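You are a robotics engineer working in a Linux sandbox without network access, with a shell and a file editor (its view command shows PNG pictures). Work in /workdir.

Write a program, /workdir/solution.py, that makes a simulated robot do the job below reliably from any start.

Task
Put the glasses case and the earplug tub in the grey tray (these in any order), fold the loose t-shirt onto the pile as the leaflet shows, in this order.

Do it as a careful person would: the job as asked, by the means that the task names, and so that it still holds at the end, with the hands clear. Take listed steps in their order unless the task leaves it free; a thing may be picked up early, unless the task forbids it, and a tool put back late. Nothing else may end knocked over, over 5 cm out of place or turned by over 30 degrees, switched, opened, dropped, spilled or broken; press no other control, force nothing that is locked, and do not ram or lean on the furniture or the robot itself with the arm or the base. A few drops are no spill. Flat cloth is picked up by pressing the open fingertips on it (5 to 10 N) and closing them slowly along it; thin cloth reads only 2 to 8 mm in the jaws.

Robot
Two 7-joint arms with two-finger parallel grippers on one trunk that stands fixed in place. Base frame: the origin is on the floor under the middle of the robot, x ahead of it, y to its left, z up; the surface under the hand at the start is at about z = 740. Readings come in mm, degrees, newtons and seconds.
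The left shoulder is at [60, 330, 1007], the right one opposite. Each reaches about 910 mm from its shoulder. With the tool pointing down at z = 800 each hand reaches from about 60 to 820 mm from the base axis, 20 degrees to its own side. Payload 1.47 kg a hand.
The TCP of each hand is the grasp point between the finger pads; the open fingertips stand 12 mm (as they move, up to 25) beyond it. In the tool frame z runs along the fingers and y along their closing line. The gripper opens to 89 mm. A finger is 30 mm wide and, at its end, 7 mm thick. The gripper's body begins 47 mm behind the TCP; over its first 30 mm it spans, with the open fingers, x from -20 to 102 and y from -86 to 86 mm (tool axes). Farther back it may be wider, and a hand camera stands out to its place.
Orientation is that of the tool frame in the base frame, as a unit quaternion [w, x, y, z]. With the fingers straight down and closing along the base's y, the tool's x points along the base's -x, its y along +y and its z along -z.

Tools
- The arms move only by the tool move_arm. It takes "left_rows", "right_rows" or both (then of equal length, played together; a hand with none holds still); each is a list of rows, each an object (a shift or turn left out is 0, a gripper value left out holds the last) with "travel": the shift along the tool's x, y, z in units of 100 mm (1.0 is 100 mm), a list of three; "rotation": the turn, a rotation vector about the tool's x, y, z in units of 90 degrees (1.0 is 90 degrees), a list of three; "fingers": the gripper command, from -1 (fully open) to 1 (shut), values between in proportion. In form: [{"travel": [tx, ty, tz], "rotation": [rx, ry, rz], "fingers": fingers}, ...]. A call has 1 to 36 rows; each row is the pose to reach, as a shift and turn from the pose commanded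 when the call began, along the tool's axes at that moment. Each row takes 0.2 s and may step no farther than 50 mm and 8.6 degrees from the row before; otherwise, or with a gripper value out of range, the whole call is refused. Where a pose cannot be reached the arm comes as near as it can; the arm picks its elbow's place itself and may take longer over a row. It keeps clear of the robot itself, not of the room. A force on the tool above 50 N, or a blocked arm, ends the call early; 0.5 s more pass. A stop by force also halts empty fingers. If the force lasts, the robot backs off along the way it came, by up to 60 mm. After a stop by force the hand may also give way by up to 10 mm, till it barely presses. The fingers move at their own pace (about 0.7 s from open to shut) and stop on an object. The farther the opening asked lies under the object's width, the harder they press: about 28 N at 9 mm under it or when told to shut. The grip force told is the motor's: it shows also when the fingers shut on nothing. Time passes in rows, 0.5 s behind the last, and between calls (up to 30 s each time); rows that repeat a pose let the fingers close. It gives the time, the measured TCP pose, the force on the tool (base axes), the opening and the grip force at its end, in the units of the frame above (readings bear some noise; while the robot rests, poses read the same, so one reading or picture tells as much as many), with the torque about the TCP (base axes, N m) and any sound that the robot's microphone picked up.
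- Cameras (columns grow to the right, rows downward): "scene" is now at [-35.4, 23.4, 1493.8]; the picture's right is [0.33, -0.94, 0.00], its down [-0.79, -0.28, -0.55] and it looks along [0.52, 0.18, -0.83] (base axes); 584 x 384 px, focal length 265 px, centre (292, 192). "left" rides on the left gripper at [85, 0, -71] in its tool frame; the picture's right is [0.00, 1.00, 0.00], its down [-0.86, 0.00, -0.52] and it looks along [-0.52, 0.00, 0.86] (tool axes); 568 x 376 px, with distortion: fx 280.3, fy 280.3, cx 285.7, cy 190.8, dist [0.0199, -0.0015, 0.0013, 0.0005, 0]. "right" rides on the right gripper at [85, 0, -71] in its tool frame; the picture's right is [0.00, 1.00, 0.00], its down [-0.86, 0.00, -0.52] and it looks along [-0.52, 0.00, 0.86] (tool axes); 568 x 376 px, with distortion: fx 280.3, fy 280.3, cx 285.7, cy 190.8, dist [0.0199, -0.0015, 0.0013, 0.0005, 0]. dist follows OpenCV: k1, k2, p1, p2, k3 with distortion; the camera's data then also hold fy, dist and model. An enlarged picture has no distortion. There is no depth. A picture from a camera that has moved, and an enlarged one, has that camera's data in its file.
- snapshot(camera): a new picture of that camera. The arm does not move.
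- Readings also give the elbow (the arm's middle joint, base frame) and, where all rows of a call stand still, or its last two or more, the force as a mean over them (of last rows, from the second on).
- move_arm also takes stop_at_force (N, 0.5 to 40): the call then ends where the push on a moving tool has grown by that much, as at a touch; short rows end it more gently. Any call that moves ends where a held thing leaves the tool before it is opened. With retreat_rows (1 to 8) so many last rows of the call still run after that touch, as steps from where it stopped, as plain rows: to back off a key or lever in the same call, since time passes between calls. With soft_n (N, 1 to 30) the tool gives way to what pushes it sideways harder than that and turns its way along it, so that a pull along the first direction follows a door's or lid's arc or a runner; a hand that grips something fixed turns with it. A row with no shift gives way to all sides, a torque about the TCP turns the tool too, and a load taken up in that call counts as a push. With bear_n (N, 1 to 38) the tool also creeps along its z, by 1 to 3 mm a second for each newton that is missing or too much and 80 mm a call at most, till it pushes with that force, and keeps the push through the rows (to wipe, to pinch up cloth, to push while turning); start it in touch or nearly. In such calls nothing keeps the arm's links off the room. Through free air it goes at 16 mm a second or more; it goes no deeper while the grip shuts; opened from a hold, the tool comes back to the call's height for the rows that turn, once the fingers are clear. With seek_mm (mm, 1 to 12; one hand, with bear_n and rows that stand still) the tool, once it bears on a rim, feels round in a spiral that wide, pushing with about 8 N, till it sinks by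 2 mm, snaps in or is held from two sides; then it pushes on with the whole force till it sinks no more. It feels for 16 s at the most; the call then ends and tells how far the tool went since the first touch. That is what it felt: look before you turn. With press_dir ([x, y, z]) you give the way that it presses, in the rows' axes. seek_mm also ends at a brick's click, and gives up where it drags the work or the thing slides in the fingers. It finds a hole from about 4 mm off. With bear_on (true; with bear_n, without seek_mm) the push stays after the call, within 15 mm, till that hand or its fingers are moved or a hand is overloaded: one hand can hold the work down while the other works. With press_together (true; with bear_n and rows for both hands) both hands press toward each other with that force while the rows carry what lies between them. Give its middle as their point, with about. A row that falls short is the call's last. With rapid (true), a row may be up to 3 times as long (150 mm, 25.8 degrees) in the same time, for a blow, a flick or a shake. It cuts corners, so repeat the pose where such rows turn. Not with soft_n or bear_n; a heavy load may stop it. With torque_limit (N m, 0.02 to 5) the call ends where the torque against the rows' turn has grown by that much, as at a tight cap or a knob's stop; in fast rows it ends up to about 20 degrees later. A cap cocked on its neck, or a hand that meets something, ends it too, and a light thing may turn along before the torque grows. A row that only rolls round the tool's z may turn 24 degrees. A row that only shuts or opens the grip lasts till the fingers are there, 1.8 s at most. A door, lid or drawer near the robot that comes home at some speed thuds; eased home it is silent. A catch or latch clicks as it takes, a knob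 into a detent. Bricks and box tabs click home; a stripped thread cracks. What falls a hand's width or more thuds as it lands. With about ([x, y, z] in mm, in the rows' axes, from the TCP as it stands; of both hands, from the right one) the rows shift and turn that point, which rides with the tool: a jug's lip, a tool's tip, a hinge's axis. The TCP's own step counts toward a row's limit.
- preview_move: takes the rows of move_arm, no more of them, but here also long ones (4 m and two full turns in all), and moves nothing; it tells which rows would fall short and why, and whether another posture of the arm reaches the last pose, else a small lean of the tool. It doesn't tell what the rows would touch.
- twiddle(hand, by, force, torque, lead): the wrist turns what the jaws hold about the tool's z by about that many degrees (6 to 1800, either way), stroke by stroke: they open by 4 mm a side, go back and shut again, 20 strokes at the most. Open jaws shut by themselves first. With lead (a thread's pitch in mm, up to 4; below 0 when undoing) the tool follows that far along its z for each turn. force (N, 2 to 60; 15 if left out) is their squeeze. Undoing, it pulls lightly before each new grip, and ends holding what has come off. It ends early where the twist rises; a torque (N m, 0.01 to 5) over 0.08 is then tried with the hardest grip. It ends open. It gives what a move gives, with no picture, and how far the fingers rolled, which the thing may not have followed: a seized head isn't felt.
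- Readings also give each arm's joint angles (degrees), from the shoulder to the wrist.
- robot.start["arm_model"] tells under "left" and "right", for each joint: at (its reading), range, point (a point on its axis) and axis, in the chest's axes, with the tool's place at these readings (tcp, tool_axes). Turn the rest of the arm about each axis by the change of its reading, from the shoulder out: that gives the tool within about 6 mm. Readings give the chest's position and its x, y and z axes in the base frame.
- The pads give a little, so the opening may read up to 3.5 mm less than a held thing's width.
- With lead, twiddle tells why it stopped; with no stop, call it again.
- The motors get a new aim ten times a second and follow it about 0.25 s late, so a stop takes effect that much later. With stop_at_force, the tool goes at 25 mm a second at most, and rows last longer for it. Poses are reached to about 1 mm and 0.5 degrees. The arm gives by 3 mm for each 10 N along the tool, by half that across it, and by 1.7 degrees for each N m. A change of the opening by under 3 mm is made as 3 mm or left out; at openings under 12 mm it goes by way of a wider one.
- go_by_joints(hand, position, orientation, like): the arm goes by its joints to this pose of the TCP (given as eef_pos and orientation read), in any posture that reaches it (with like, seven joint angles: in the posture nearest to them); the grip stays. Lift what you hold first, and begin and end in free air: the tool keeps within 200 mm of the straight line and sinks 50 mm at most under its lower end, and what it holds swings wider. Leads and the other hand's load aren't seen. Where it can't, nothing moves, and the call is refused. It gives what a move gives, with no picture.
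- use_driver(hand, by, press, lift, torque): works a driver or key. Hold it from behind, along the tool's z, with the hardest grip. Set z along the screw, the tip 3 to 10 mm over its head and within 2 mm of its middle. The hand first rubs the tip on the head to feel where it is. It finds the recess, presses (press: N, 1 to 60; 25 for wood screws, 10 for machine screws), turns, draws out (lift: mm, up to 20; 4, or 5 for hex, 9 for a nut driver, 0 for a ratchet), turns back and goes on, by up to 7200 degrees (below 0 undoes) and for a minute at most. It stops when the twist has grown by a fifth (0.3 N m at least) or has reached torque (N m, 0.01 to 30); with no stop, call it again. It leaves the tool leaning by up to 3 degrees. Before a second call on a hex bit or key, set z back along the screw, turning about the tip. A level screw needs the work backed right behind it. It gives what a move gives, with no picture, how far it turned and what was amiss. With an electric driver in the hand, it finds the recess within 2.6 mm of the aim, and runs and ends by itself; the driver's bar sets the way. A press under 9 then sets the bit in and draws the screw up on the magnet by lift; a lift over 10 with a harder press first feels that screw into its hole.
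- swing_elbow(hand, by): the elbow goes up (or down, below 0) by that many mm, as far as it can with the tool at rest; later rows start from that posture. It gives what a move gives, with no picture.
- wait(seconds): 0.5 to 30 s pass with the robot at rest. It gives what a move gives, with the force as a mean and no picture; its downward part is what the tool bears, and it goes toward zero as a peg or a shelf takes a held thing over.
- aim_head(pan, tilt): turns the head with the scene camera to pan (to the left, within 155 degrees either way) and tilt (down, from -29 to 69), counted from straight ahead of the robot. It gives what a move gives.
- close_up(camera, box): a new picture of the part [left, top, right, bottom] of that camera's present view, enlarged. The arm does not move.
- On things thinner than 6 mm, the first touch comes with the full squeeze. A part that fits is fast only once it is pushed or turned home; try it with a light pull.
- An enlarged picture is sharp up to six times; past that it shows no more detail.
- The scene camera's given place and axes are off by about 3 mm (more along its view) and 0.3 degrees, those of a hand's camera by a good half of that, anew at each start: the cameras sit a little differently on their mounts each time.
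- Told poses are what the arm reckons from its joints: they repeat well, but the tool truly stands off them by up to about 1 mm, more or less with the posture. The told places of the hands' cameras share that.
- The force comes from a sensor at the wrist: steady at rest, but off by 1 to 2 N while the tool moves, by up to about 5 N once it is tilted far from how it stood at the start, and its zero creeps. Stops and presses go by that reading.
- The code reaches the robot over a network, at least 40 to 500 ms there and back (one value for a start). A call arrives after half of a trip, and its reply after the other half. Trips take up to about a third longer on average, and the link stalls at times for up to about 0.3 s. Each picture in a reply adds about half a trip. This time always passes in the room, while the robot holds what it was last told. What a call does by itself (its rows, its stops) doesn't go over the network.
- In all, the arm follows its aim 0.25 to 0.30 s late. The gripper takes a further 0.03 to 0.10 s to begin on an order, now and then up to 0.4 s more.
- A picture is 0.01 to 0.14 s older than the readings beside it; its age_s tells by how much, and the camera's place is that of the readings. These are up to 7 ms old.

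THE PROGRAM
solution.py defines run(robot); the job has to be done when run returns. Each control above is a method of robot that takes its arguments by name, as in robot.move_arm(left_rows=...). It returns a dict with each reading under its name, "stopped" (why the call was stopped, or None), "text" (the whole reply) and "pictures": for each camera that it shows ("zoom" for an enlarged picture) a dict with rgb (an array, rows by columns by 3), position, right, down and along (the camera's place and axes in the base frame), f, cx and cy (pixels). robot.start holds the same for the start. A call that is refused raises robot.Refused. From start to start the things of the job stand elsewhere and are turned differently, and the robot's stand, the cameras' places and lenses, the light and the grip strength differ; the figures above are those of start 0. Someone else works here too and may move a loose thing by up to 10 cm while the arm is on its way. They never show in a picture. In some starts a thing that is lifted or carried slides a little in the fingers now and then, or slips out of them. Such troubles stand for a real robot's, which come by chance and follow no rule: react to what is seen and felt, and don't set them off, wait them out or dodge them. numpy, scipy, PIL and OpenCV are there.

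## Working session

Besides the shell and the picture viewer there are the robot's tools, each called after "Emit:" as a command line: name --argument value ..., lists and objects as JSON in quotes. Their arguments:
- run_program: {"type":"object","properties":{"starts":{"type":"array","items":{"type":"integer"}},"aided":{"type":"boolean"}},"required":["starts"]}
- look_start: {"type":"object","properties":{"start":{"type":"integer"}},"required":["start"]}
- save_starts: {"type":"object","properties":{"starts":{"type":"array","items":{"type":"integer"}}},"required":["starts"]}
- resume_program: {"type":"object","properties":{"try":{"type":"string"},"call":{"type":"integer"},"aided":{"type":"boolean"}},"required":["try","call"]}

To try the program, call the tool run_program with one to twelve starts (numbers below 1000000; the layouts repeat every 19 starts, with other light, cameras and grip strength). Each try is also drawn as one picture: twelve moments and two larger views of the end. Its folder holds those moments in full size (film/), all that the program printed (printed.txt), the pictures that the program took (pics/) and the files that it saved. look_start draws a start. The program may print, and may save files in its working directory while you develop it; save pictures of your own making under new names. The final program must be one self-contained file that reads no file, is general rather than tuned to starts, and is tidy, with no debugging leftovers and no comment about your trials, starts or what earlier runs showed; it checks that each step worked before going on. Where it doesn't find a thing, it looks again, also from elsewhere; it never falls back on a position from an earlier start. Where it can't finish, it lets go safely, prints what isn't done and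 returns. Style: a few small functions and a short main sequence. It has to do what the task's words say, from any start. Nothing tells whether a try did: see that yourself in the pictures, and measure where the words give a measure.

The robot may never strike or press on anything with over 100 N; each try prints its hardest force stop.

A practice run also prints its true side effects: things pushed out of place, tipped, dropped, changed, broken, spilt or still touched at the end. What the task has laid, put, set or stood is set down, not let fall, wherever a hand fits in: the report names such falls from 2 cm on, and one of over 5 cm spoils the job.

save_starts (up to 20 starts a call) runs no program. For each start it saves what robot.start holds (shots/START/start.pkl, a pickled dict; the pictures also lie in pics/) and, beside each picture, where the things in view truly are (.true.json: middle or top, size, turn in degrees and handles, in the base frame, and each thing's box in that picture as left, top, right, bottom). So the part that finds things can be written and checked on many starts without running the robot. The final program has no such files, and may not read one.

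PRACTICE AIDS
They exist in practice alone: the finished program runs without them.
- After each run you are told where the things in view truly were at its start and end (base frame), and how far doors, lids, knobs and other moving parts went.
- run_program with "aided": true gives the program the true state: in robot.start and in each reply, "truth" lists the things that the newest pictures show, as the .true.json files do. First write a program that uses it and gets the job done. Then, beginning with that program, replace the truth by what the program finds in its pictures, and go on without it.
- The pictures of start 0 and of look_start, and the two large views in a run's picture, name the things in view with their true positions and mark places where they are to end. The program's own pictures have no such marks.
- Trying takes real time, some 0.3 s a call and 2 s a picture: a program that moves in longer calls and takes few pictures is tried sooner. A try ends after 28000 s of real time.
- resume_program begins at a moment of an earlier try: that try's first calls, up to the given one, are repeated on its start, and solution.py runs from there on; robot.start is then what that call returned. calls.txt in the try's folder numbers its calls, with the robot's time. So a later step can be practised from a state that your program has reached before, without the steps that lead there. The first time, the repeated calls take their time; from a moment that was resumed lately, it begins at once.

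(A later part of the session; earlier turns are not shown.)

```bash
cd /workdir; cat dev/src/e_shirt.py dev/src/z_dev.py dev/variants.py dev/build.py
```

```text
# ---------------------------------------------------------------- handling cloth

DIAGONAL = 745.0  # from a sleeve's tip to the opposite corner of the hem, as held in the fingers
HALF_WIDTH = PILE_WIDTH / 2
STRIP_WIDTH = 262.0


def drape(length, height, friction=0.35):
    """How far from under the hand the end of a cloth lies that trails over the table from that height."""
    hanging = np.linspace(0, length - 1, 400)
    pull = friction * (length - hanging)
    return np.interp(height, np.hypot(pull, hanging) - pull, length - hanging + pull * np.arcsinh(hanging / pull))


def bench_of(pile):
    """Frame at the pile's near left corner: the shirt is folded left of it, in line with its near end."""
    return Frame(pile.at((-PILE_LENGTH / 2, HALF_WIDTH)), 0)


def survey(arms, pile):
    """Parks the hands; returns an enlarged scene picture of the folding place and the shirt's mask in it."""
    def find(scene):
        picture = arms.zoom(scene, bench_of(pile), (-40, 560), (0, 880))
        mask = cloth_mask(picture, pile)
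        return (picture, mask) if area(mask) > 15000 else None

    return search(arms, find, "loose shirt")


def over(hand, point, z, heading):
    """An aim at a point of the table; far out it leans, and only so that both fingertips stay level."""
    out = outward(hand, point)
    if np.linalg.norm(point - SHOULDERS[hand][:2]) > 700:
        heading = np.clip(heading, out - 45, out + 45)
    return in_reach(hand, aim(point, z, heading), nearest_turn(heading, out, 180), margin=4)


def look_closely(arms, pile, spots):
    """Holds each hand over its (point, heading); returns the cloth that its camera sees around that point."""
    low = {hand: over(hand, point, TABLE_Z, heading) for hand, (point, heading) in spots.items()}
    arms.move({hand: low[hand] + np.r_[leaned(low[hand][4:]).apply([0, 0, 130])[0], 0, 0, 0] for hand in spots})
    return {hand: cloth_mask(arms.look(hand), pile, point) for hand, (point, _) in spots.items()}


def pinch(arms, spots, opening=42, z=TABLE_Z):
    """Presses the open fingertips on the cloth at each hand's (point, heading) and closes them slowly."""
    low = {hand: over(hand, point, z + 9, heading) for hand, (point, heading) in spots.items()}
    arms.openings.update(dict.fromkeys(spots, opening))
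    arms.move({hand: low[hand] + 60 * UP for hand in spots}, low)
    arms.fingers(spots, opening, rows=7, bear_n=8)
    arms.fingers(spots, 0, rows=3)


def let_go(arms, away):
    """Opens the hands and lifts each off the cloth, a little toward its direction so that the pinched edge falls flat."""
    arms.fingers(away, 40)
    arms.move({hand: arms.aims[hand] + [*(18 * unit(away[hand])), 35, 0, 0, 0] for hand in away}, step=15)
    arms.rise(away, TABLE_Z + 150)


def put_down(arms, pile):
    """After a setback: lays what a hand still holds on the folding place, and lets go."""
    holders = [hand for hand in HANDS if arms.has_cloth(hand)][:1]
    others = [hand for hand in HANDS if hand not in holders]
    arms.fingers(others, 40)
    arms.rise(others, TABLE_Z + 150)
    arms.move({hand: PARKED[hand] for hand in others})
    for hand in holders:
        arms.rise([hand], TABLE_Z + 300)
        arms.move(*[{hand: aim(bench_of(pile).at((220, y)), TABLE_Z + h, 20)} for y, h in ((150, 600), (330, 40))])
        let_go(arms, {hand: 90})


# ---------------------------------------------------------------- the leaflet's steps

def trail(arms, pile, direction):
    """Hangs the shirt from its outermost corner in a direction and trails it over the table to the left."""
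    bench = bench_of(pile)
    tip = corner(survey(arms, pile)[1], direction)
    heading = nearest_turn(tip.angle, outward(LEFT, tip.origin), 180)
    tip = corner(look_closely(arms, pile, {LEFT: (tip.origin, heading)})[LEFT], tip.angle + 180)
    pinch(arms, {LEFT: (tip.at((22, 0)), heading)})
    arms.rise([LEFT], TABLE_Z + 250)
    arms.move({LEFT: aim(bench.at((230, 200)), TABLE_Z + 850, 0)},
              *[{LEFT: aim(bench.at((230, 110 + drape(DIAGONAL, h))), TABLE_Z + h, 0)} for h in (720, 620, 480, 330)], step=35)


def stretch_out(arms, pile):
    """Takes the trailing end in the right hand, and lays the shirt down stretched between the hands."""
    bench = bench_of(pile)
    tip = corner(cloth_mask(arms.look("scene"), pile), -90)
    tip = corner(look_closely(arms, pile, {RIGHT: (tip.origin, 90)})[RIGHT], -90)
    lengths = np.arange(400, 800, 5)
    length = np.interp(np.linalg.norm(arms.tip(LEFT)[:2] - tip.origin), [drape(n, 330) for n in lengths], lengths)
    pinch(arms, {RIGHT: (tip.at((22, 0)), 90)})
    arms.rise([RIGHT], TABLE_Z + 120)
    span = min(length - 25, 715)
    arms.move(*[{LEFT: drawn_in(LEFT, aim(bench.at((x, 50 + span)), TABLE_Z + h, -90)),
                 RIGHT: drawn_in(RIGHT, aim(bench.at((x, 50)), TABLE_Z + h, 90))}
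                for x, h in [(400, 480)] + [(465 - drape(430, h), h) for h in (430, 340, 240, 140, 35)]], step=40)
    let_go(arms, {LEFT: 120, RIGHT: 180})


def turn_over(arms, pile, shirt):
    """Lifts the shirt by its far shoulder and hem, and lays it on its other face with that side folded in."""
    bench, heading = bench_of(pile), shirt.angle + 180
    grip = (47, V["u"])
    seen = look_closely(arms, pile, {LEFT: (shirt.at(grip), heading), RIGHT: (shirt.at((630, 190)), heading)})
    shoulder, _ = fit_outline(seen[LEFT], trace(NECK + (8, -20), NECK, SHOULDER, (SHOULDER * 3 + SLEEVE) / 4), [shirt])
    hem = corner(seen[RIGHT], shirt.angle + 35).at((22, 0))
    if V["near"] == "a":
        along, across = shirt.local(GRID[seen[RIGHT]]).T
        lane = across[along > 580].max() - V["lane"]
        hem = shirt.at((along[np.abs(across - lane) < 4].max() - 8, lane))
    pinch(arms, {LEFT: (shoulder.at(grip), heading), RIGHT: (hem, heading)}, opening=36)
    span = np.linalg.norm(shoulder.at(grip) - hem) + V["pull"]

    def hold(x, h, lean, flap, span):
        share = min(h / 500, 1)
        return {LEFT: drawn_in(LEFT, aim(bench.at((x, 665)), TABLE_Z + h, 90, (lean, 0))),
                RIGHT: drawn_in(RIGHT, aim(bench.at((x - flap * (1 - share), 665 - span)), TABLE_Z + h + flap * (0.45 + 0.6 * share), 90, (lean / 2, 0)))}

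    flap = 0 if V["near"] == "a" else 65
    arms.move({LEFT: aim(bench.at((350, 590)), TABLE_Z + 210, 65), RIGHT: aim(bench.at((150, 665 - span)), TABLE_Z + 210, 90)},
              hold(430, 520, 40, flap, span), hold(530, 510, 45, flap, span),
              *[hold(510 - drape(490, h, 0.5), h, h / 12, flap, span) for h in (470, 400, 320, 230, 130, 55, 20)], step=40)
    if flap:
        arms.move(*[{RIGHT: aim(bench.at((x, 665 - span)), TABLE_Z + h, 90, (lean, 0))}
                    for x, h, lean in ((0, 80, 0), (55, 62, -12), (85, 22, -20))], step=30)
    if V["near"] == "c":
        let_go(arms, {RIGHT: 0})
        end = bench.at((25, 650 - span))
        end = end_point(look_closely(arms, pile, {RIGHT: (end, 90)})[RIGHT], Frame(0, 180), 1)
        pinch(arms, {RIGHT: (end + (4, 0), 90)}, opening=36)
        span = bench.at((0, 665))[1] - end[1] + 8
        arms.move(*[hold(510 - drape(490, h, 0.5), h, 0, 0, span) for h in (60, 130, 230, 280, 230, 130, 55, 20)], step=40)
    let_go(arms, {LEFT: 135, RIGHT: 0 if V["near"] == "b" else -135})


def spread_face_down(arms, pile):
    """Step 1, with the near side of step 2: returns the shirt's frame and mask."""
    direction = 145
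    for _ in range(4):
        trail(arms, pile, direction)
        stretch_out(arms, pile)
        picture, mask = survey(arms, pile)
        shirt, direction = find_shirt(mask), -90
        if shirt is not None:
            break
    else:
        raise Setback("the shirt does not spread out")
    for _ in range(1 if print_contrast(picture, shirt, TABLE_Z + 4) > 0.12 else 2):
        turn_over(arms, pile, shirt)
        mask = survey(arms, pile)[1]
        shirt = find_shirt(mask)
        if shirt is None:
            raise Setback("the shirt does not lie flat")
    return shirt, mask


def fold_far_side(arms, pile, shirt, mask):
    """Step 2: folds the far side and its sleeve in, so far that the strip is as wide as the pile."""
    along, across = shirt.local(GRID[mask]).T
    line = np.clip(STRIP_WIDTH + np.median([across[np.abs(along - v) < 20].min() for v in range(350, 660, 50)]), 112, 145)
    cuff = Frame(shirt.at(SLEEVE), shirt.angle + bearing(CUFF - SLEEVE) + 90)
    headings = {LEFT: cuff.angle + 90, RIGHT: 90}
    seen = look_closely(arms, pile, {LEFT: (cuff.origin, headings[LEFT]), RIGHT: (shirt.at(HEM), 90)})
    grips = {LEFT: end_point(seen[LEFT], cuff, 1) - V["cuff"] * unit(cuff.angle + 90), RIGHT: end_point(seen[RIGHT], Frame(0, shirt.angle + 90), -1)}
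    pinch(arms, {hand: (grips[hand], headings[hand]) for hand in HANDS})

    def swing(hand, taken, angle):
        v, u = shirt.local(grips[hand])
        share, radius = angle / 180, u - line
        point = shirt.at((v, line + radius * unit(angle)[0] + taken * share))
        return aim(point, TABLE_Z + 4 + min(0.8 * radius, 120) * unit(angle)[1] + 16 * share,
                   headings[hand] + 2 * share * (90 - headings[hand]), (20 * share, 0))

    arms.move(*[{LEFT: swing(LEFT, V["taken"], angle), RIGHT: swing(RIGHT, 30, angle)} for angle in range(30, 181, 30)], step=40)
    let_go(arms, {LEFT: -155, RIGHT: 180})


def measure_strip(arms, pile, length):
    """Checks that the shirt lies as a strip of that length and the pile's width; returns its frame and mask."""
    mask = survey(arms, pile)[1]
    strip, long, wide = bounding_box(mask)
    strip = Frame(strip.origin, nearest_turn(strip.angle, -90, 90))
    if abs(long - length) > 80 or abs(wide - PILE_WIDTH) > 80:
        raise Setback(f"the folded shirt measures {long:.0f} by {wide:.0f}")
    return strip, mask


def pinch_end(arms, pile, strip, mask, depth):
    """Takes the strip's end that points to the pile by both corners; returns the distance between the hands."""
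    sides, heading = {LEFT: 1, RIGHT: -1}, strip.angle + 90
    seen = look_closely(arms, pile, {hand: (end_point(mask, strip, sides[hand]), heading) for hand in HANDS})
    grips = {hand: end_point(seen[hand], strip, sides[hand]) - depth * unit(strip.angle) for hand in HANDS}
    pinch(arms, {hand: (grips[hand], heading) for hand in HANDS}, opening=48)
    return (grips[LEFT] + grips[RIGHT]) / 2, np.linalg.norm(grips[LEFT] - grips[RIGHT])


def side_by_side(middle, z, heading, span, lean=(0, 0)):
    """Aims for both hands with their cameras facing along the line from the right one to the left one."""
    offset = span / 2 * unit(heading)
    return {LEFT: aim(middle + offset, z, heading, lean), RIGHT: aim(middle - offset, z, heading, lean)}


def fold_hem(arms, pile):
    """Step 3: draws the strip within reach of both hands and lays its hem up to the collar."""
    strip, mask = measure_strip(arms, pile, HEM[0])
    middle, span = pinch_end(arms, pile, strip, mask, 2)
    heading = strip.angle + 90
    fold = Frame(np.array([middle[0], bench_of(pile).origin[1] + 45]), heading + 90)
    arms.move(side_by_side(middle, TABLE_Z + 90, heading, span),
              side_by_side(fold.at((PILE_LENGTH - drape(650, 290), 0)), TABLE_Z + 290, heading, span),
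              side_by_side(fold.at((50, 0)), TABLE_Z + 310, heading, span), step=35)
    collar = fold.local(GRID[cloth_mask(arms.look(LEFT), pile)])[:, 0].max()
    reach = 2 * PILE_LENGTH - HEM[0] + 35
    arms.move(*[side_by_side(fold.at((collar - reach - back, 0)), TABLE_Z + h, heading, span)
                for back, h in ((170, 260), (75, 175), (15, 80), (0, 28))], step=35)
    let_go(arms, dict.fromkeys(HANDS, fold.angle))


def lay_on_pile(arms, pile):
    """Step 4: lifts the packet by its shoulders, and lays it on the pile from the near end, which turns it over."""
    packet, mask = measure_strip(arms, pile, PILE_LENGTH)
    heading, hanging = packet.angle + 90, PILE_LENGTH - 60
    splay = {LEFT: -V["splay"], RIGHT: V["splay"]}
    slant = {LEFT: -55, RIGHT: 55}
    seen = look_closely(arms, pile, {hand: (corner(mask, heading + 90 + slant[hand]).origin, heading + splay[hand]) for hand in HANDS})
    grips = {hand: corner(seen[hand], heading + 90 + slant[hand]).at((V["deep"], 0)) for hand in HANDS}
    pinch(arms, {hand: (grips[hand], heading + splay[hand]) for hand in HANDS}, opening=V["wide"])
    middle, span = (grips[LEFT] + grips[RIGHT]) / 2, np.linalg.norm(grips[LEFT] - grips[RIGHT]) - 0.35 * V["wide"]

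    def holding(point, z, heading, lean=(0, 0)):
        return {hand: target + [0, 0, 0, splay[hand], 0, 0] for hand, target in side_by_side(point, z, heading, span, lean).items()}

    def laying(h):
        return holding(pile.at((-PILE_LENGTH / 2 - 45 + drape(hanging + 45, h, 0.6) * 0.98, 0)), PILE_Z + h, pile.angle + 90)

    over_fold = middle - 200 * unit(heading + 90)
    arms.move(holding(middle - 20 * unit(heading + 90), TABLE_Z + 120, heading), holding(over_fold, TABLE_Z + 380, heading))
    arms.zoom(arms.look("scene"), pile, (-240, 260), (0, 600))
    arms.move(holding(pile.at((-50, 150)), PILE_Z + 370, heading + 50), laying(360), *map(laying, (330, 300, 260, 200, 120, 60, 20)), step=35)
    let_go(arms, {LEFT: 45, RIGHT: -45})


def fold_shirt(arms, pile):
    """Folds the shirt onto the pile, beginning anew after a setback."""
    for _ in range(2):
        try:
            fold_far_side(arms, pile, *spread_face_down(arms, pile))
            fold_hem(arms, pile)
            lay_on_pile(arms, pile)
            return True
        except Setback as setback:
            print(f"Beginning the shirt anew: {setback}.")
            put_down(arms, pile)
    return False


def run(robot):
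    arms = Arms(robot)
    arms.straighten_up()
    pile = locate_pile(arms)
    for thing in (TUB, CASE):
        stow(arms, thing, pile)
    fold_shirt(arms, pile)
    search(arms, lambda scene: arms.zoom(scene, pile, (-240, 260), (-220, 220)), "pile")
    arms.move({LEFT: aim(pile.at((0, 330)), 860, 90, (0, -45))})
    arms.look(LEFT)


# ================================================================ development harness
import pickle as _pk, time as _tm, traceback as _tb, functools as _ft
np.set_printoptions(precision=0, suppress=True, linewidth=200)
_T0 = _tm.time(); _N = [0]; _S = {}
def _log(*a):
    with open("log.txt", "a") as f: print(*a, file=f)
def _truth(a):
    t = a.get("truth") or []
    t = t.get("things", []) if isinstance(t, dict) else t
    for x in t:
        if "own_corners" in x: _log("      truth", {k: v for k, v in x.items() if k in ("own_corners", "neck", "top_z")})
class _Proxy:
    def __init__(s, robot): s.r = robot; s.start = robot.start; s.Refused = robot.Refused
    def __getattr__(s, name):
        f = getattr(s.r, name)
        def call(**kw):
            a = f(**kw); _N[0] += 1
            line = f"   {_N[0]} {name} "
            if "left_eef_pos" in a and name not in ("snapshot", "close_up", "aim_head"):
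                n = len(kw.get("left_rows") or kw.get("right_rows") or [])
                line += f"n{n} t={a['t']} rt={_tm.time()-_T0:.0f} "
                for h in HANDS:
                    if h + "_rows" in kw or kw.get("hand") == h:
                        line += f"|{h[0]} {np.array(a[h+'_eef_pos'])} F{np.array(a[h+'_force'])} w{a[h+'_gripper_width']} J{np.array(a[h+'_joint angles'])} "
                odd = [l for l in a["text"].split("\n") if not l.startswith(("t:", "left_", "right_", "chest", "head", "left joints allow", "right joints allow", "truth"))]
                line += f" {a['stopped'] or ''} " + (("NOTE " + " ".join(odd)[:220]) if odd else "")
            else: line += str(kw.get("camera", ""))
            _log(line)
            if name == "close_up": _truth(a)
            return a
        return call
def _short(v):
    if isinstance(v, Frame): return f"F({np.round(v.origin)},{v.angle:.1f})"
    if isinstance(v, Thing): return v.name
    if isinstance(v, np.ndarray): return str(np.round(v)) if v.size < 8 else ""
    if isinstance(v, (tuple, list)): return "(" + ",".join(filter(None, map(_short, v))) + ")"
    if isinstance(v, dict): return "" if "rgb" in v else "{" + ",".join(f"{k}:{_short(x)}" for k, x in v.items()) + "}"
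    if isinstance(v, (float, int, np.floating)): return f"{v:.2f}"
    return "None" if v is None else ""
def _wrap(name, step):
    f = globals()[name]
    @_ft.wraps(f)
    def g(*a, **k):
        if step:
            _log(f"> {name} @{_N[0]} " + " ".join(filter(None, map(_short, a))))
            _S[f"{name}@{_N[0]}"] = dict(aims={h: v.tolist() for h, v in a[0].aims.items()}, openings={h: float(v) for h, v in a[0].openings.items()},
                                         frames=[(x.origin.tolist(), float(x.angle)) for x in a if isinstance(x, Frame)])
            _pk.dump(_S, open("steps.pkl", "wb"))
        r = f(*a, **k)
        if r is not None or not step: _log(f"  = {name} {_short(r)}")
        return r
    globals()[name] = g
for _n in STEPS.split():
    if _n in globals(): _wrap(_n, True)
for _n in VALUES.split():
    if _n in globals(): _wrap(_n, False)
_run = run
def run(robot):
    p = _Proxy(robot)
    n = RESUME["start"] if RESUME else min(IDS, key=lambda k: np.linalg.norm(np.subtract(IDS[k], robot.start["right_eef_pos"])))
    V.update(VARIANTS.get(n, {})); _log("start", n, V)
    try:
        if RESUME:
            _N[0] = RESUME["call"]; arms = Arms(p); arms.reading = p.wait(seconds=0.5)
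            arms.aims = {h: np.array(v) for h, v in RESUME["aims"].items()}; arms.openings = dict(RESUME["openings"])
            pile = Frame(np.array(RESUME["pile"][0]), RESUME["pile"][1])
            exec(RESUME["code"], globals(), dict(arms=arms, pile=pile))
        else: _run(p)
    except Exception as e:
        _log(_tb.format_exc()); print("EXC", repr(e)[:200])
    try:
        a = p.snapshot(camera="scene"); _truth(a)
    except Exception: pass
    print("rt", round(_tm.time() - _T0), "calls", _N[0])

V=dict(near="c",u=148,lane=90,pull=0,deep=36,wide=80,splay=45,cuff=0,taken=40)
A=dict(near="a",pull=8); P3=dict(deep=42,wide=50); P2=dict(splay=70,deep=36,wide=64); C=dict(cuff=35)
VARIANTS={0:{},1:P3|C,2:P2,13:C,17:A,5:A|P3,3:A|P2|C,8:A|C}
"""build.py final | dev [extra.py] | resume TRY step@call 'code' [extra.py]"""
import sys,glob,pickle
src=''.join(open(f).read() for f in sorted(glob.glob('/workdir/dev/src/[a-y]_*.py')))
mode=sys.argv[1]
if mode!='final':
    resume=None; extra=sys.argv[2:] 
    if mode=='resume':
        S=pickle.load(open(f'/workdir/runs/{sys.argv[2]}/steps.pkl','rb')); s=S[sys.argv[3]]
        resume=dict(call=int(sys.argv[3].split('@')[1]),aims=s['aims'],openings=s['openings'],pile=s['frames'][0],code=sys.argv[4],start=int(sys.argv[2].split('start')[1])); extra=sys.argv[5:]
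    for e in extra: src+='\n\n'+open(e).read()
    import json; ids={n:pickle.load(open(f'/workdir/shots/{n}/start.pkl','rb'))['right_eef_pos'] for n in range(19)}
    ids={n:[float(x) for x in v] for n,v in ids.items()}
    src+=open('/workdir/dev/variants.py').read()
    src+=f'''
IDS={ids!r}
RESUME={resume!r}
STEPS="locate_pile stow pick_up set_down trail stretch_out turn_over spread_face_down fold_far_side fold_hem lay_on_pile measure_strip fold_shirt check_result straighten"
VALUES="find_pile fit_tray find_thing find_shirt print_contrast end_point corner bounding_box_ fit_outline"
'''+open('/workdir/dev/src/z_dev.py').read()
open('/workdir/solution.py','w').write(src); compile(src,'s','exec'); print(len(src.splitlines()),'lines')
```

```bash
cd /workdir; cat dev/stages.py dev/lg.py dev/vis.py dev/pics.py dev/tops.py; ls runs/027_start1 runs/027_start1/pics | head -80; nproc
```

```text
"""stages.py RUN [step,step,...] [starts] [mm/px] -> /tmp/a.png : the zoom picture that follows each step"""
import sys,glob,re,pickle; sys.path.insert(0,'/workdir/dev')
from vis import *
run=sys.argv[1]; steps=(sys.argv[2] if len(sys.argv)>2 else 'stretch_out,turn_over,fold_far_side,fold_hem,lay_on_pile').split(',')
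dirs=sorted(glob.glob(f'/workdir/runs/{run}_start*'),key=lambda d:int(d.split('start')[-1]))
if len(sys.argv)>3 and sys.argv[3]!='all': dirs=[d for d in dirs if d.split('start')[-1] in sys.argv[3].split(',')]
S=float(sys.argv[4]) if len(sys.argv)>4 else 2.4
def pictures(d):
    "call number -> picture, from the order of the log"
    calls=[int(m.group(1)) for m in re.finditer(r'^   (\d+) (snapshot|close_up)',open(d+'/log.txt').read(),re.M)]
    pics=[p for p in sorted(glob.glob(d+'/pics/*.png'),key=lambda p:int(p.split('/')[-1].split('_')[0])) if not p.split('/')[-1].startswith('000')]
    return list(zip(calls,pics[len(pics)-len(calls):] if len(pics)>=len(calls) else pics))
rows=[]
for d in dirs:
    log=open(d+'/log.txt').read(); P=pictures(d)
    px,py=next(v['frames'][0][0] for v in pickle.load(open(d+'/steps.pkl','rb')).values() if v['frames'])
    row=[]
    for st in steps:
        at=[int(x) for x in re.findall(rf'^> {st} @(\d+)',log,re.M)]
        box={'lay_on_pile':((px-240,px+260),(py-220,py+220),795),'fold_hem':((px-240,px+260),(py+130,py+680),748),'fold_far_side':((px-240,px+260),(py+130,py+940),746)}.get(st,((px-240,px+340),(py+130,py+980),744))
        nxt=[p for c,p in P if at and c>at[-1]+(12 if st in('fold_hem','lay_on_pile') else 3) and 'zoom' in p] or [p for c,p in P[-1:] if at]
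        if st=='lay_on_pile' and at: nxt=[p for c,p in P if 'zoom' in p][-1:]
        if nxt: im=top(load(nxt[0]),z=box[2],x=box[0],y=box[1],s=S)
        else: im=np.zeros((len(np.arange(*box[0],S)),len(np.arange(*box[1],S)),3),np.uint8)
        if st=='lay_on_pile':
            q=np.array([[px-183,py-143],[px+183,py-143],[px+183,py+143],[px-183,py+143]])
            cv2.polylines(im,[np.int32(np.c_[(box[1][1]-q[:,1])/S,(box[0][1]-q[:,0])/S])],True,(0,0,255),1)
        row.append(im)
    h=max(i.shape[0] for i in row); im=np.ascontiguousarray(np.hstack([np.pad(i,((0,h-i.shape[0]+2),(0,2),(0,0))) for i in row]))
    cv2.putText(im,d.split('start')[-1],(30,30),0,0.7,(255,0,255),2); rows.append(im)
sheet(rows,max(1,min(len(rows),1750//rows[0].shape[1])),'/tmp/a.png')
"""lg.py RUN START from_step [n] : compact log"""
import sys,re
L=open(f'/workdir/runs/{sys.argv[1]}_start{sys.argv[2]}/log.txt').read().split('\n')
i=[k for k,l in enumerate(L) if l.startswith('> '+sys.argv[3])][0]; n=int(sys.argv[4]) if len(sys.argv)>4 else 30
J='J' in sys.argv[5:]
for l in L[i:i+n]:
    if re.search(r'snapshot|aim_head|close_up|fit_outline',l): continue
    if not J: l=re.sub(r' J\[[^\]]*\]','',l)
    l=re.sub(r'\.(?=[ \]])','',l); l=re.sub(r'\.0(?=[,\]])','',l); l=re.sub(r' +',' ',l).replace('[ ','[').replace('move_arm ',''); l=re.sub(r' rt=\d+','',l)
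    print(l[:330])
import numpy as np, cv2, json
from PIL import Image
def load(p):
    p=p.replace('.png','')
    d=json.load(open(p+'.json')); d={k:(np.array(v) if isinstance(v,list) else v) for k,v in d.items()}
    d['rgb']=np.array(Image.open(p+'.png').convert('RGB')); return d
def project(c,P):
    d=np.asarray(P,float)-c['position']; z=d@c['along']; z=np.where(z>1,z,np.nan)
    x=d@c['right']/z; y=d@c['down']/z
    if 'dist' in c:
        k1,k2,p1,p2,k3=c['dist']; r2=x*x+y*y; r2=np.where(r2<4,r2,np.nan); s=1+k1*r2+k2*r2*r2+k3*r2**3
        x,y=x*s+2*p1*x*y+p2*(r2+2*x*x), y*s+p1*(r2+2*y*y)+2*p2*x*y
    return np.stack([c['cx']+c['f']*x,c['cy']+c.get('fy',c['f'])*y],-1)
def top(c,z=740,x=(100,1200),y=(-900,1300),s=2.0,grid=True):
    X,Y=np.meshgrid(np.arange(x[1],x[0],-s),np.arange(y[1],y[0],-s),indexing='ij')
    uv=np.nan_to_num(project(c,np.stack([X,Y,np.full_like(X,z)],-1)),nan=-10).astype(np.float32)-0.5
    im=cv2.remap(c['rgb'],uv[...,0],uv[...,1],cv2.INTER_CUBIC)
    if grid:
        o=im.copy()
        for gx in range(int(np.ceil(x[0]/100))*100,int(x[1]),100):
            r=int((x[1]-gx)/s); cv2.line(o,(0,r),(im.shape[1],r),(0,255,255),1)
        for gy in range(int(np.ceil(y[0]/100))*100,int(y[1]),100):
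            r=int((y[1]-gy)/s); cv2.line(o,(r,0),(r,im.shape[0]),(0,255,255),1)
        im=cv2.addWeighted(im,0.75,o,0.25,0)
        for gx in range(int(np.ceil(x[0]/100))*100,int(x[1]),100):
            cv2.putText(im,str(gx),(0,int((x[1]-gx)/s)),0,0.4,(0,0,255),1)
        for gy in range(int(np.ceil(y[0]/100))*100,int(y[1]),100):
            cv2.putText(im,str(gy),(int((y[1]-gy)/s),10),0,0.4,(0,0,255),1)
    return im
def sheet(ims,cols,path,labels=None):
    h=max(i.shape[0] for i in ims); w=max(i.shape[1] for i in ims); rows=-(-len(ims)//cols)
    S=np.zeros((rows*h,cols*w,3),np.uint8)
    for k,i in enumerate(ims):
        i=np.ascontiguousarray(i).copy()
        if labels: cv2.putText(i,str(labels[k]),(4,i.shape[0]-6),0,0.5,(255,255,0),1)
        S[k//cols*h:k//cols*h+i.shape[0],k%cols*w:k%cols*w+i.shape[1]]=i
    Image.fromarray(S).save(path)
import sys,glob; sys.path.insert(0,'/workdir/dev')
from vis import *
run=sys.argv[1]; p=glob.glob(f'/workdir/runs/{run}*')[0]+'/pics/'
names=sorted(f.split('/')[-1][:-4] for f in glob.glob(p+'*.png'))
sel=[n for n in names if not n.startswith('000')]
if len(sys.argv)>2: sel=eval('sel['+sys.argv[2]+']')
print(sel)
cols=2 if len(sel)<=4 else 3
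sheet([load(p+n)['rgb'] for n in sel],cols,'/tmp/a.png',sel)
import sys,glob; sys.path.insert(0,'/workdir/dev')
from vis import *
run=sys.argv[1]; p=glob.glob(f'/workdir/runs/{run}*')[0]+'/pics/'
names=sorted(f.split('/')[-1][:-4] for f in glob.glob(p+'*.png'))
sel=[n for n in names if not n.startswith('000')]
sel=eval('sel['+sys.argv[2]+']'); sel=[sel] if isinstance(sel,str) else sel
box=eval(sys.argv[3]) if len(sys.argv)>3 else (150,950,-100,900,742,1.25)
print(sel)
ims=[top(load(p+n),z=box[4],x=box[:2],y=box[2:4],s=box[5]) for n in sel]
sheet(ims,min(len(ims),max(1,1800//ims[0].shape[1])),'/tmp/b.png',sel)
runs/027_start1:
calls.txt
film
film.png
log.txt
pics
printed.txt
solution.py
steps.pkl

runs/027_start1/pics:
000_left.json
000_left.png
000_right.json
000_right.png
000_scene.json
000_scene.png
009_scene.json
009_scene.png
013_right.json
013_right.png
019_scene.json
019_scene.png
020_zoom.json
020_zoom.png
024_right.json
024_right.png
025_right.json
025_right.png
031_scene.json
031_scene.png
036_right.json
036_right.png
038_right.json
038_right.png
054_scene.json
054_scene.png
055_zoom.json
055_zoom.png
059_right.json
059_right.png
060_right.json
060_right.png
066_scene.json
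066_scene.png
067_zoom.json
067_zoom.png
071_right.json
071_right.png
072_right.json
072_right.png
078_scene.json
078_scene.png
083_right.json
083_right.png
085_right.json
085_right.png
100_scene.json
100_scene.png
101_zoom.json
101_zoom.png
104_right.json
104_right.png
105_right.json
105_right.png
111_scene.json
111_scene.png
112_zoom.json
112_zoom.png
115_left.json
115_left.png
124_scene.json
124_scene.png
126_right.json
126_right.png
144_scene.json
144_scene.png
145_zoom.json
145_zoom.png
148_left.json
2
```

```bash
cd /workdir; sed -i 's/c>at\[-1\]+/c>at[0]+/' dev/stages.py; python3 dev/stages.py 027 stretch_out,turn_over,fold_far_side,fold_hem,lay_on_pile 0,1,2,13 2.0; cp /tmp/a.png /tmp/a1.png;  python3 dev/stages.py 027 stretch_out,turn_over,fold_far_side,fold_hem,lay_on_pile 17,5,3,8 2.0
```

```text
(no output)
```

View /tmp/a1.png

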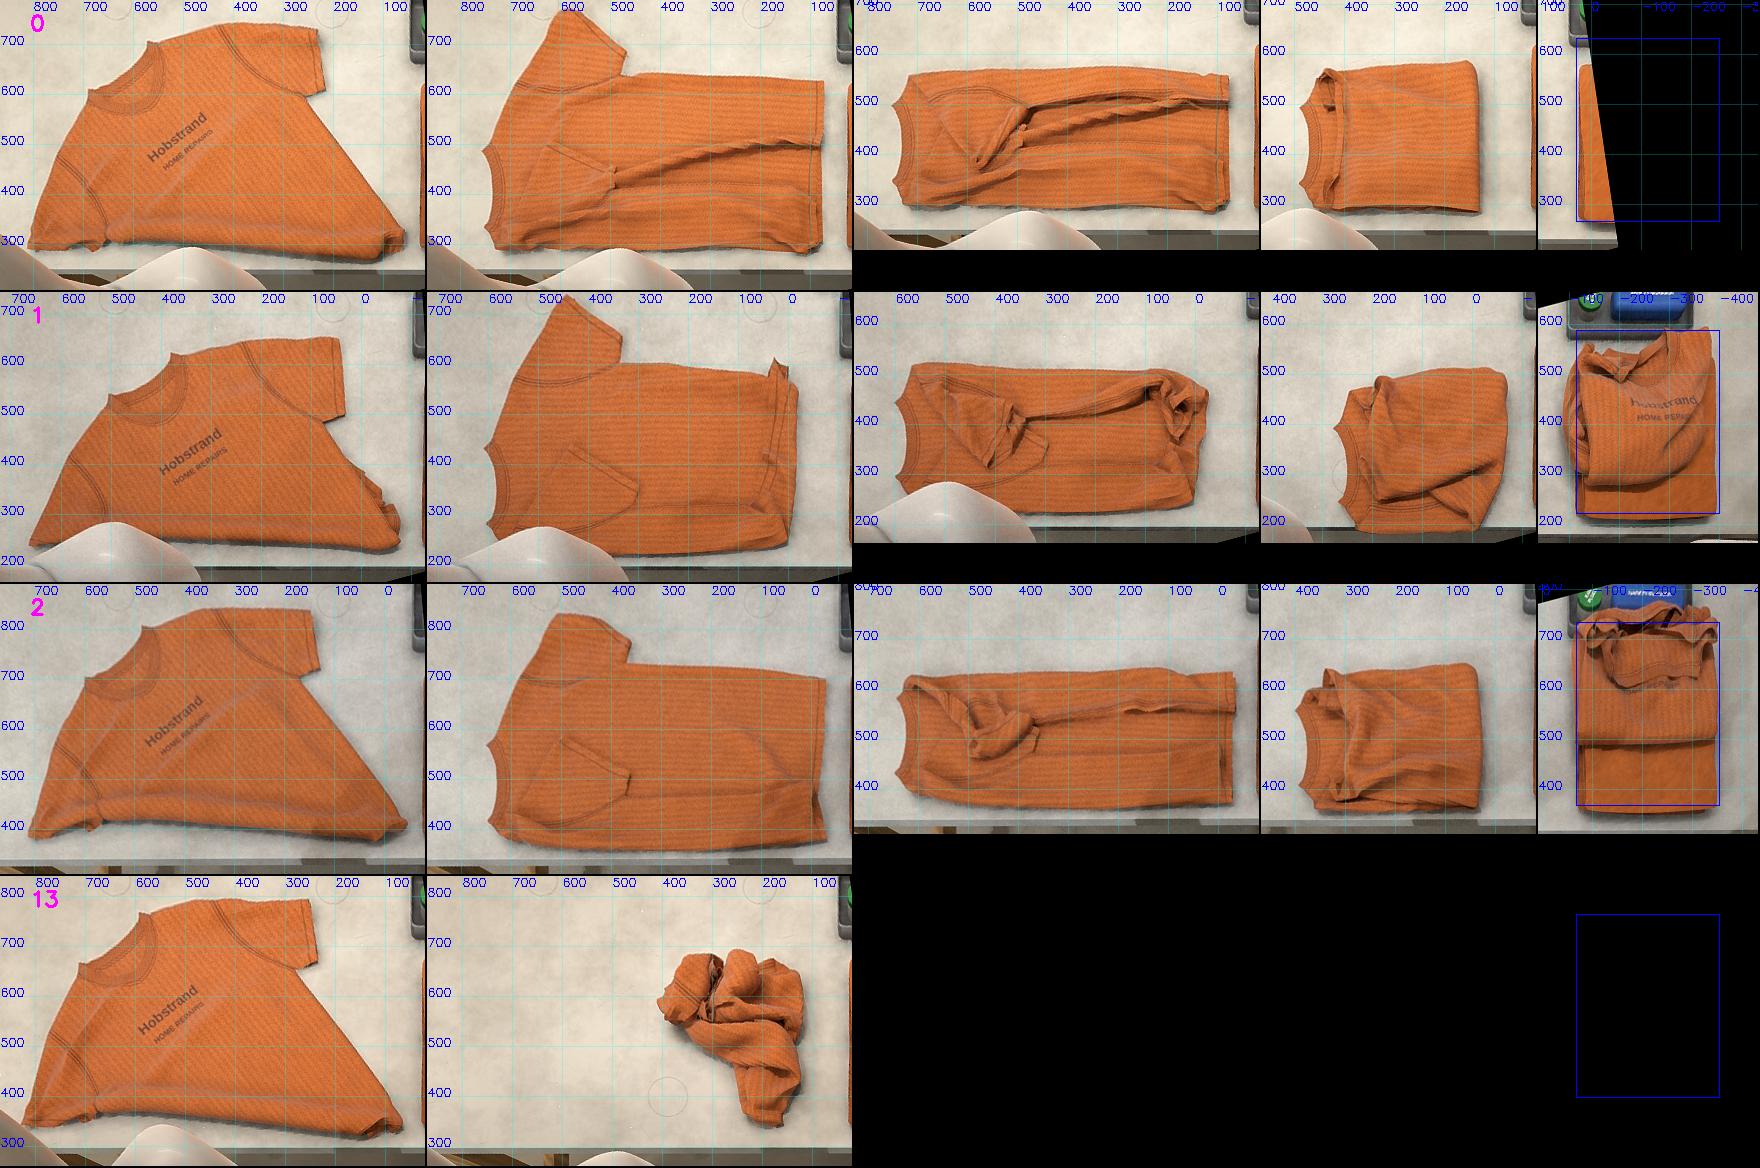

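View /tmp/a.png

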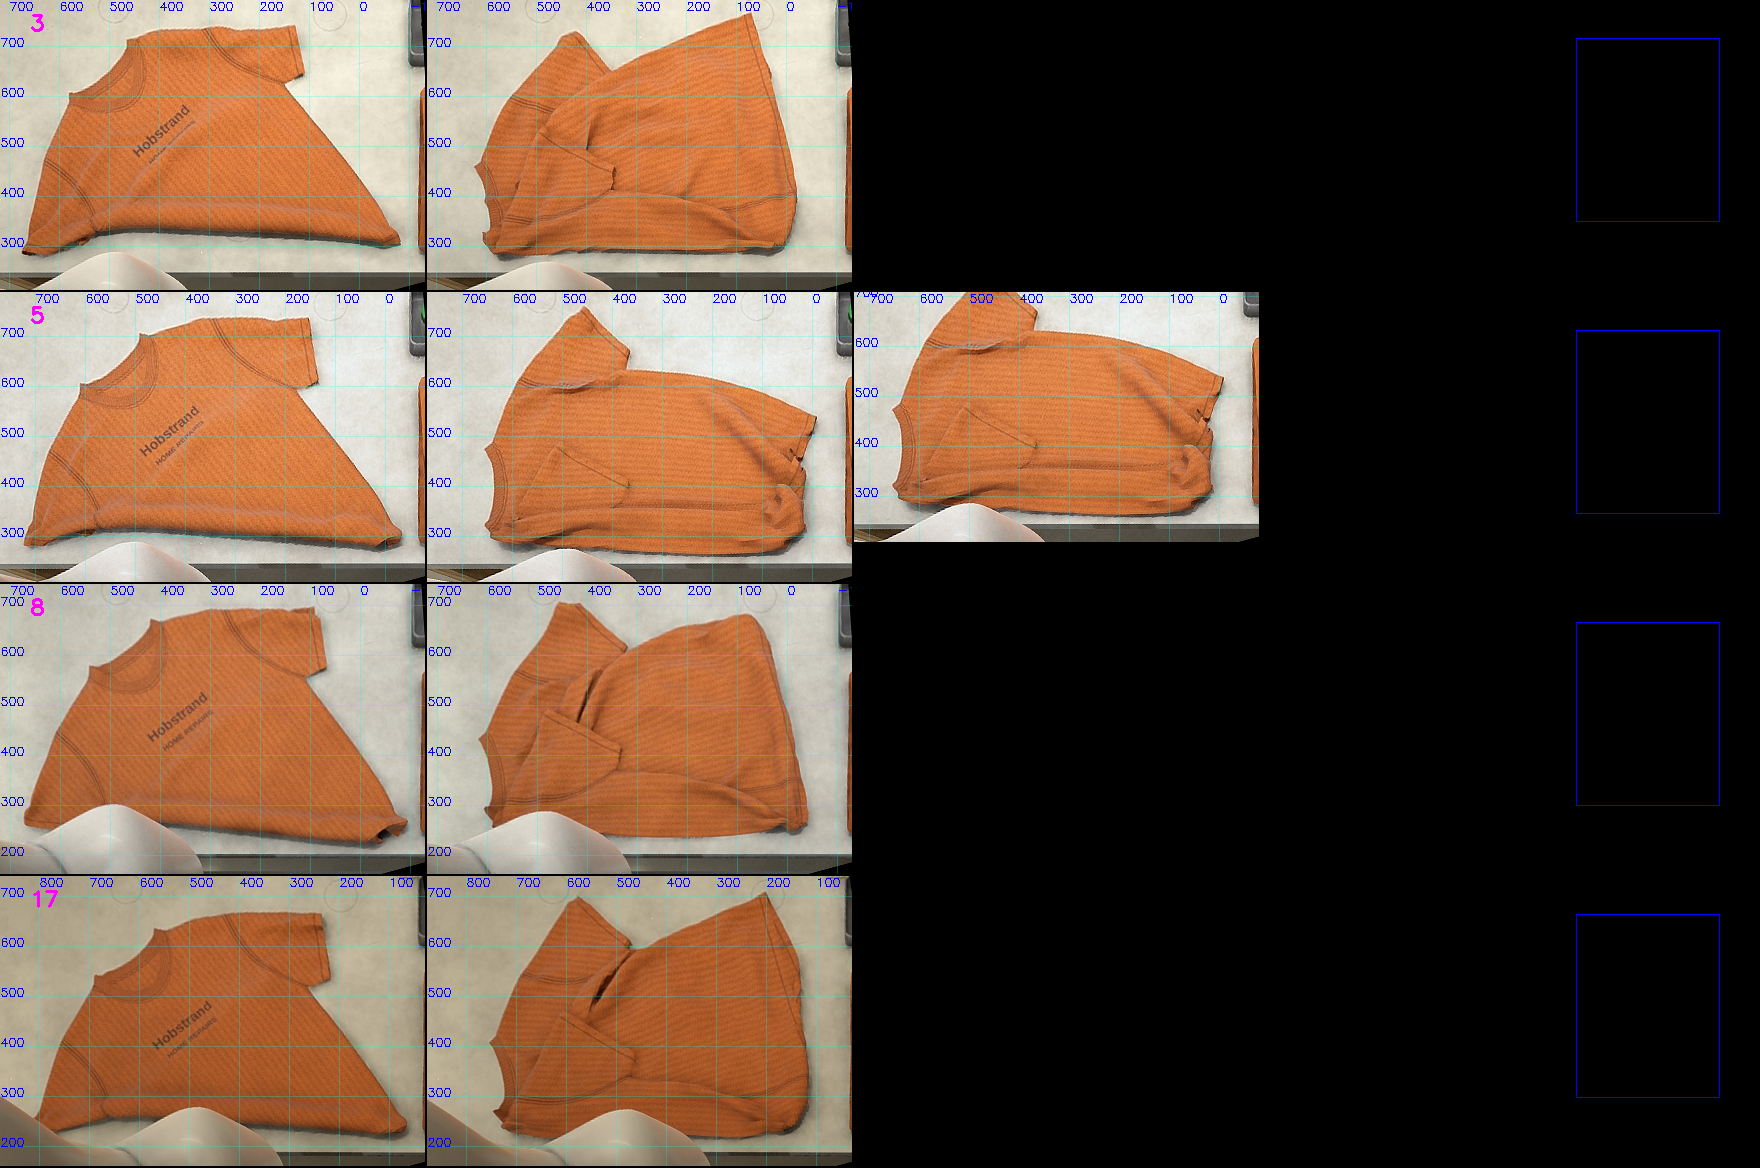

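```bash
cd /workdir; python3 dev/lg.py 027 2 lay_on_pile 40; python3 dev/pics.py 027_start2 -9: ; cp /tmp/a.png /tmp/a1.png; ls runs/027_start2/film; cat runs/027_start2/printed.txt; tail -5 runs/027_start2/calls.txt
```

```text
> lay_on_pile @181 F([550 -211],-0.2)
> measure_strip @181 F([550 -211],-0.2) 362.00
 182 n1 t=423.0 |l [594 346 914] F[0 -0 -0] w39.6 |r [382 334 912] F[-0 0 0] w39.9 
 183 n14 t=427.6 |l [450 400 1054] F[0 -1 -0] w39.6 |r [450 -248 1056] F[-0 -0 0] w39.9 
 184 n8 t=430.9 |l [280 698 1080] F[0 -1 -0] w39.6 |r [290 -451 1124] F[-0 0 0] w39.9 
 truth {'top_z': 796, 'own_corners': [[567, 348, 764], [423, 311, 750], [566, 266, 749], [476, 242, 762]], 'neck': [493, 386, 742]}
 188 n8 t=436.9 |l [449 401 1054] F[0 -0 -0] w39.6 |r [449 -251 1055] F[0 0 0] w40.5 
 = measure_strip (F([502 213],-87.5))
 = corner F([640 341],-153.6)
 = corner F([364 361],-33.2)
 189 n14 t=441.6 |l [640 340 894] F[1 -0 -0] w39.6 |r [351 327 892] F[-0 0 0] w39.9 
 = corner F([611 357],-147.8)
 = corner F([360 361],-33.8)
 192 n4 t=445.5 |l [581 337 773] F[-0 -0 -0] w63.6 |r [387 337 771] F[-0 -0 0] w64.5 
 193 n7 t=447.8 |l [582 337 764] F[-1 -1 8] w64.8 |r [390 339 765] F[-0 -2 7] w65.1 
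 194 n3 t=455.3 |l [584 335 769] F[-4 -3 16] w8.4 |r [395 339 770] F[5 -3 12] w8.1 
 195 n11 t=458.6 |l [579 142 1132] F[0 -0 -1] w8.1 |r [409 136 1132] F[0 0 -1] w7.5 
 196 n1 t=459.8 |l [577 143 1144] F[1 -1 -1] w8.1 |r [409 134 1145] F[0 0 -0] w7.5 
 truth {'top_z': 1170, 'own_corners': [[571, 153, 1142], [418, 113, 1119], [560, 112, 1083], [491, 62, 1032]], 'neck': [493, 179, 1085]}
 199 n33 t=468.6 |l [657 -124 824] F[-0 -0 1] w7.5 |r [658 -298 826] F[-1 0 2] w7.5 
 200 n1 t=470.2 |l [657 -123 823] F[1 -1 0] w39.6 |r [658 -298 825] F[-0 -1 2] w39.3 
 201 n3 t=471.8 |l [669 -111 858] F[1 -0 -0] w39.6 |r [674 -308 857] F[0 0 0] w39.6 
 202 n2 t=473.1 |l [668 -110 912] F[0 -0 -0] w39.6 |r [672 -308 914] F[-0 0 0] w39.6 
 = fold_shirt 1.00
 203 n1 t=474.3 |l [669 -110 914] F[0 -0 -1] w39.6 |r [674 -309 915] F[0 0 0] w39.6 
 204 n20 t=480.0 |l [449 400 1050] F[1 -1 -0] w39.6 |r [451 -250 1054] F[0 -0 0] w39.6 
 205 n8 t=483.4 |l [281 700 1081] F[0 -1 -1] w39.6 |r [289 -450 1123] F[0 0 0] w39.6 
 truth {'top_z': 853, 'own_corners': [[662, -120, 845], [751, -277, 810], [686, -149, 791], [655, -220, 784]], 'neck': [609, -213, 814]}
 209 n8 t=489.6 |l [450 401 1054] F[0 -1 -1] w39.6 |r [450 -251 1055] F[0 -0 0] w39.6 
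 210 n13 t=493.1 |l [552 137 877] F[1 -1 -1] w39.6 
['220_zoom', '223_left', '224_right', '231_scene', '232_zoom', '242_scene', '243_zoom', '246_left', '247_scene']
00_0s.png
01_32s.png
02_59s.png
03_101s.png
04_127s.png
05_169s.png
06_200s.png
07_267s.png
08_339s.png
09_433s.png
10_485s.png
11_494s.png
rt 1927 calls 212
208 485.9 s close_up
209 489.6 s move_arm
210 493.1 s move_arm
211 493.5 s snapshot
212 494.1 s snapshot
```

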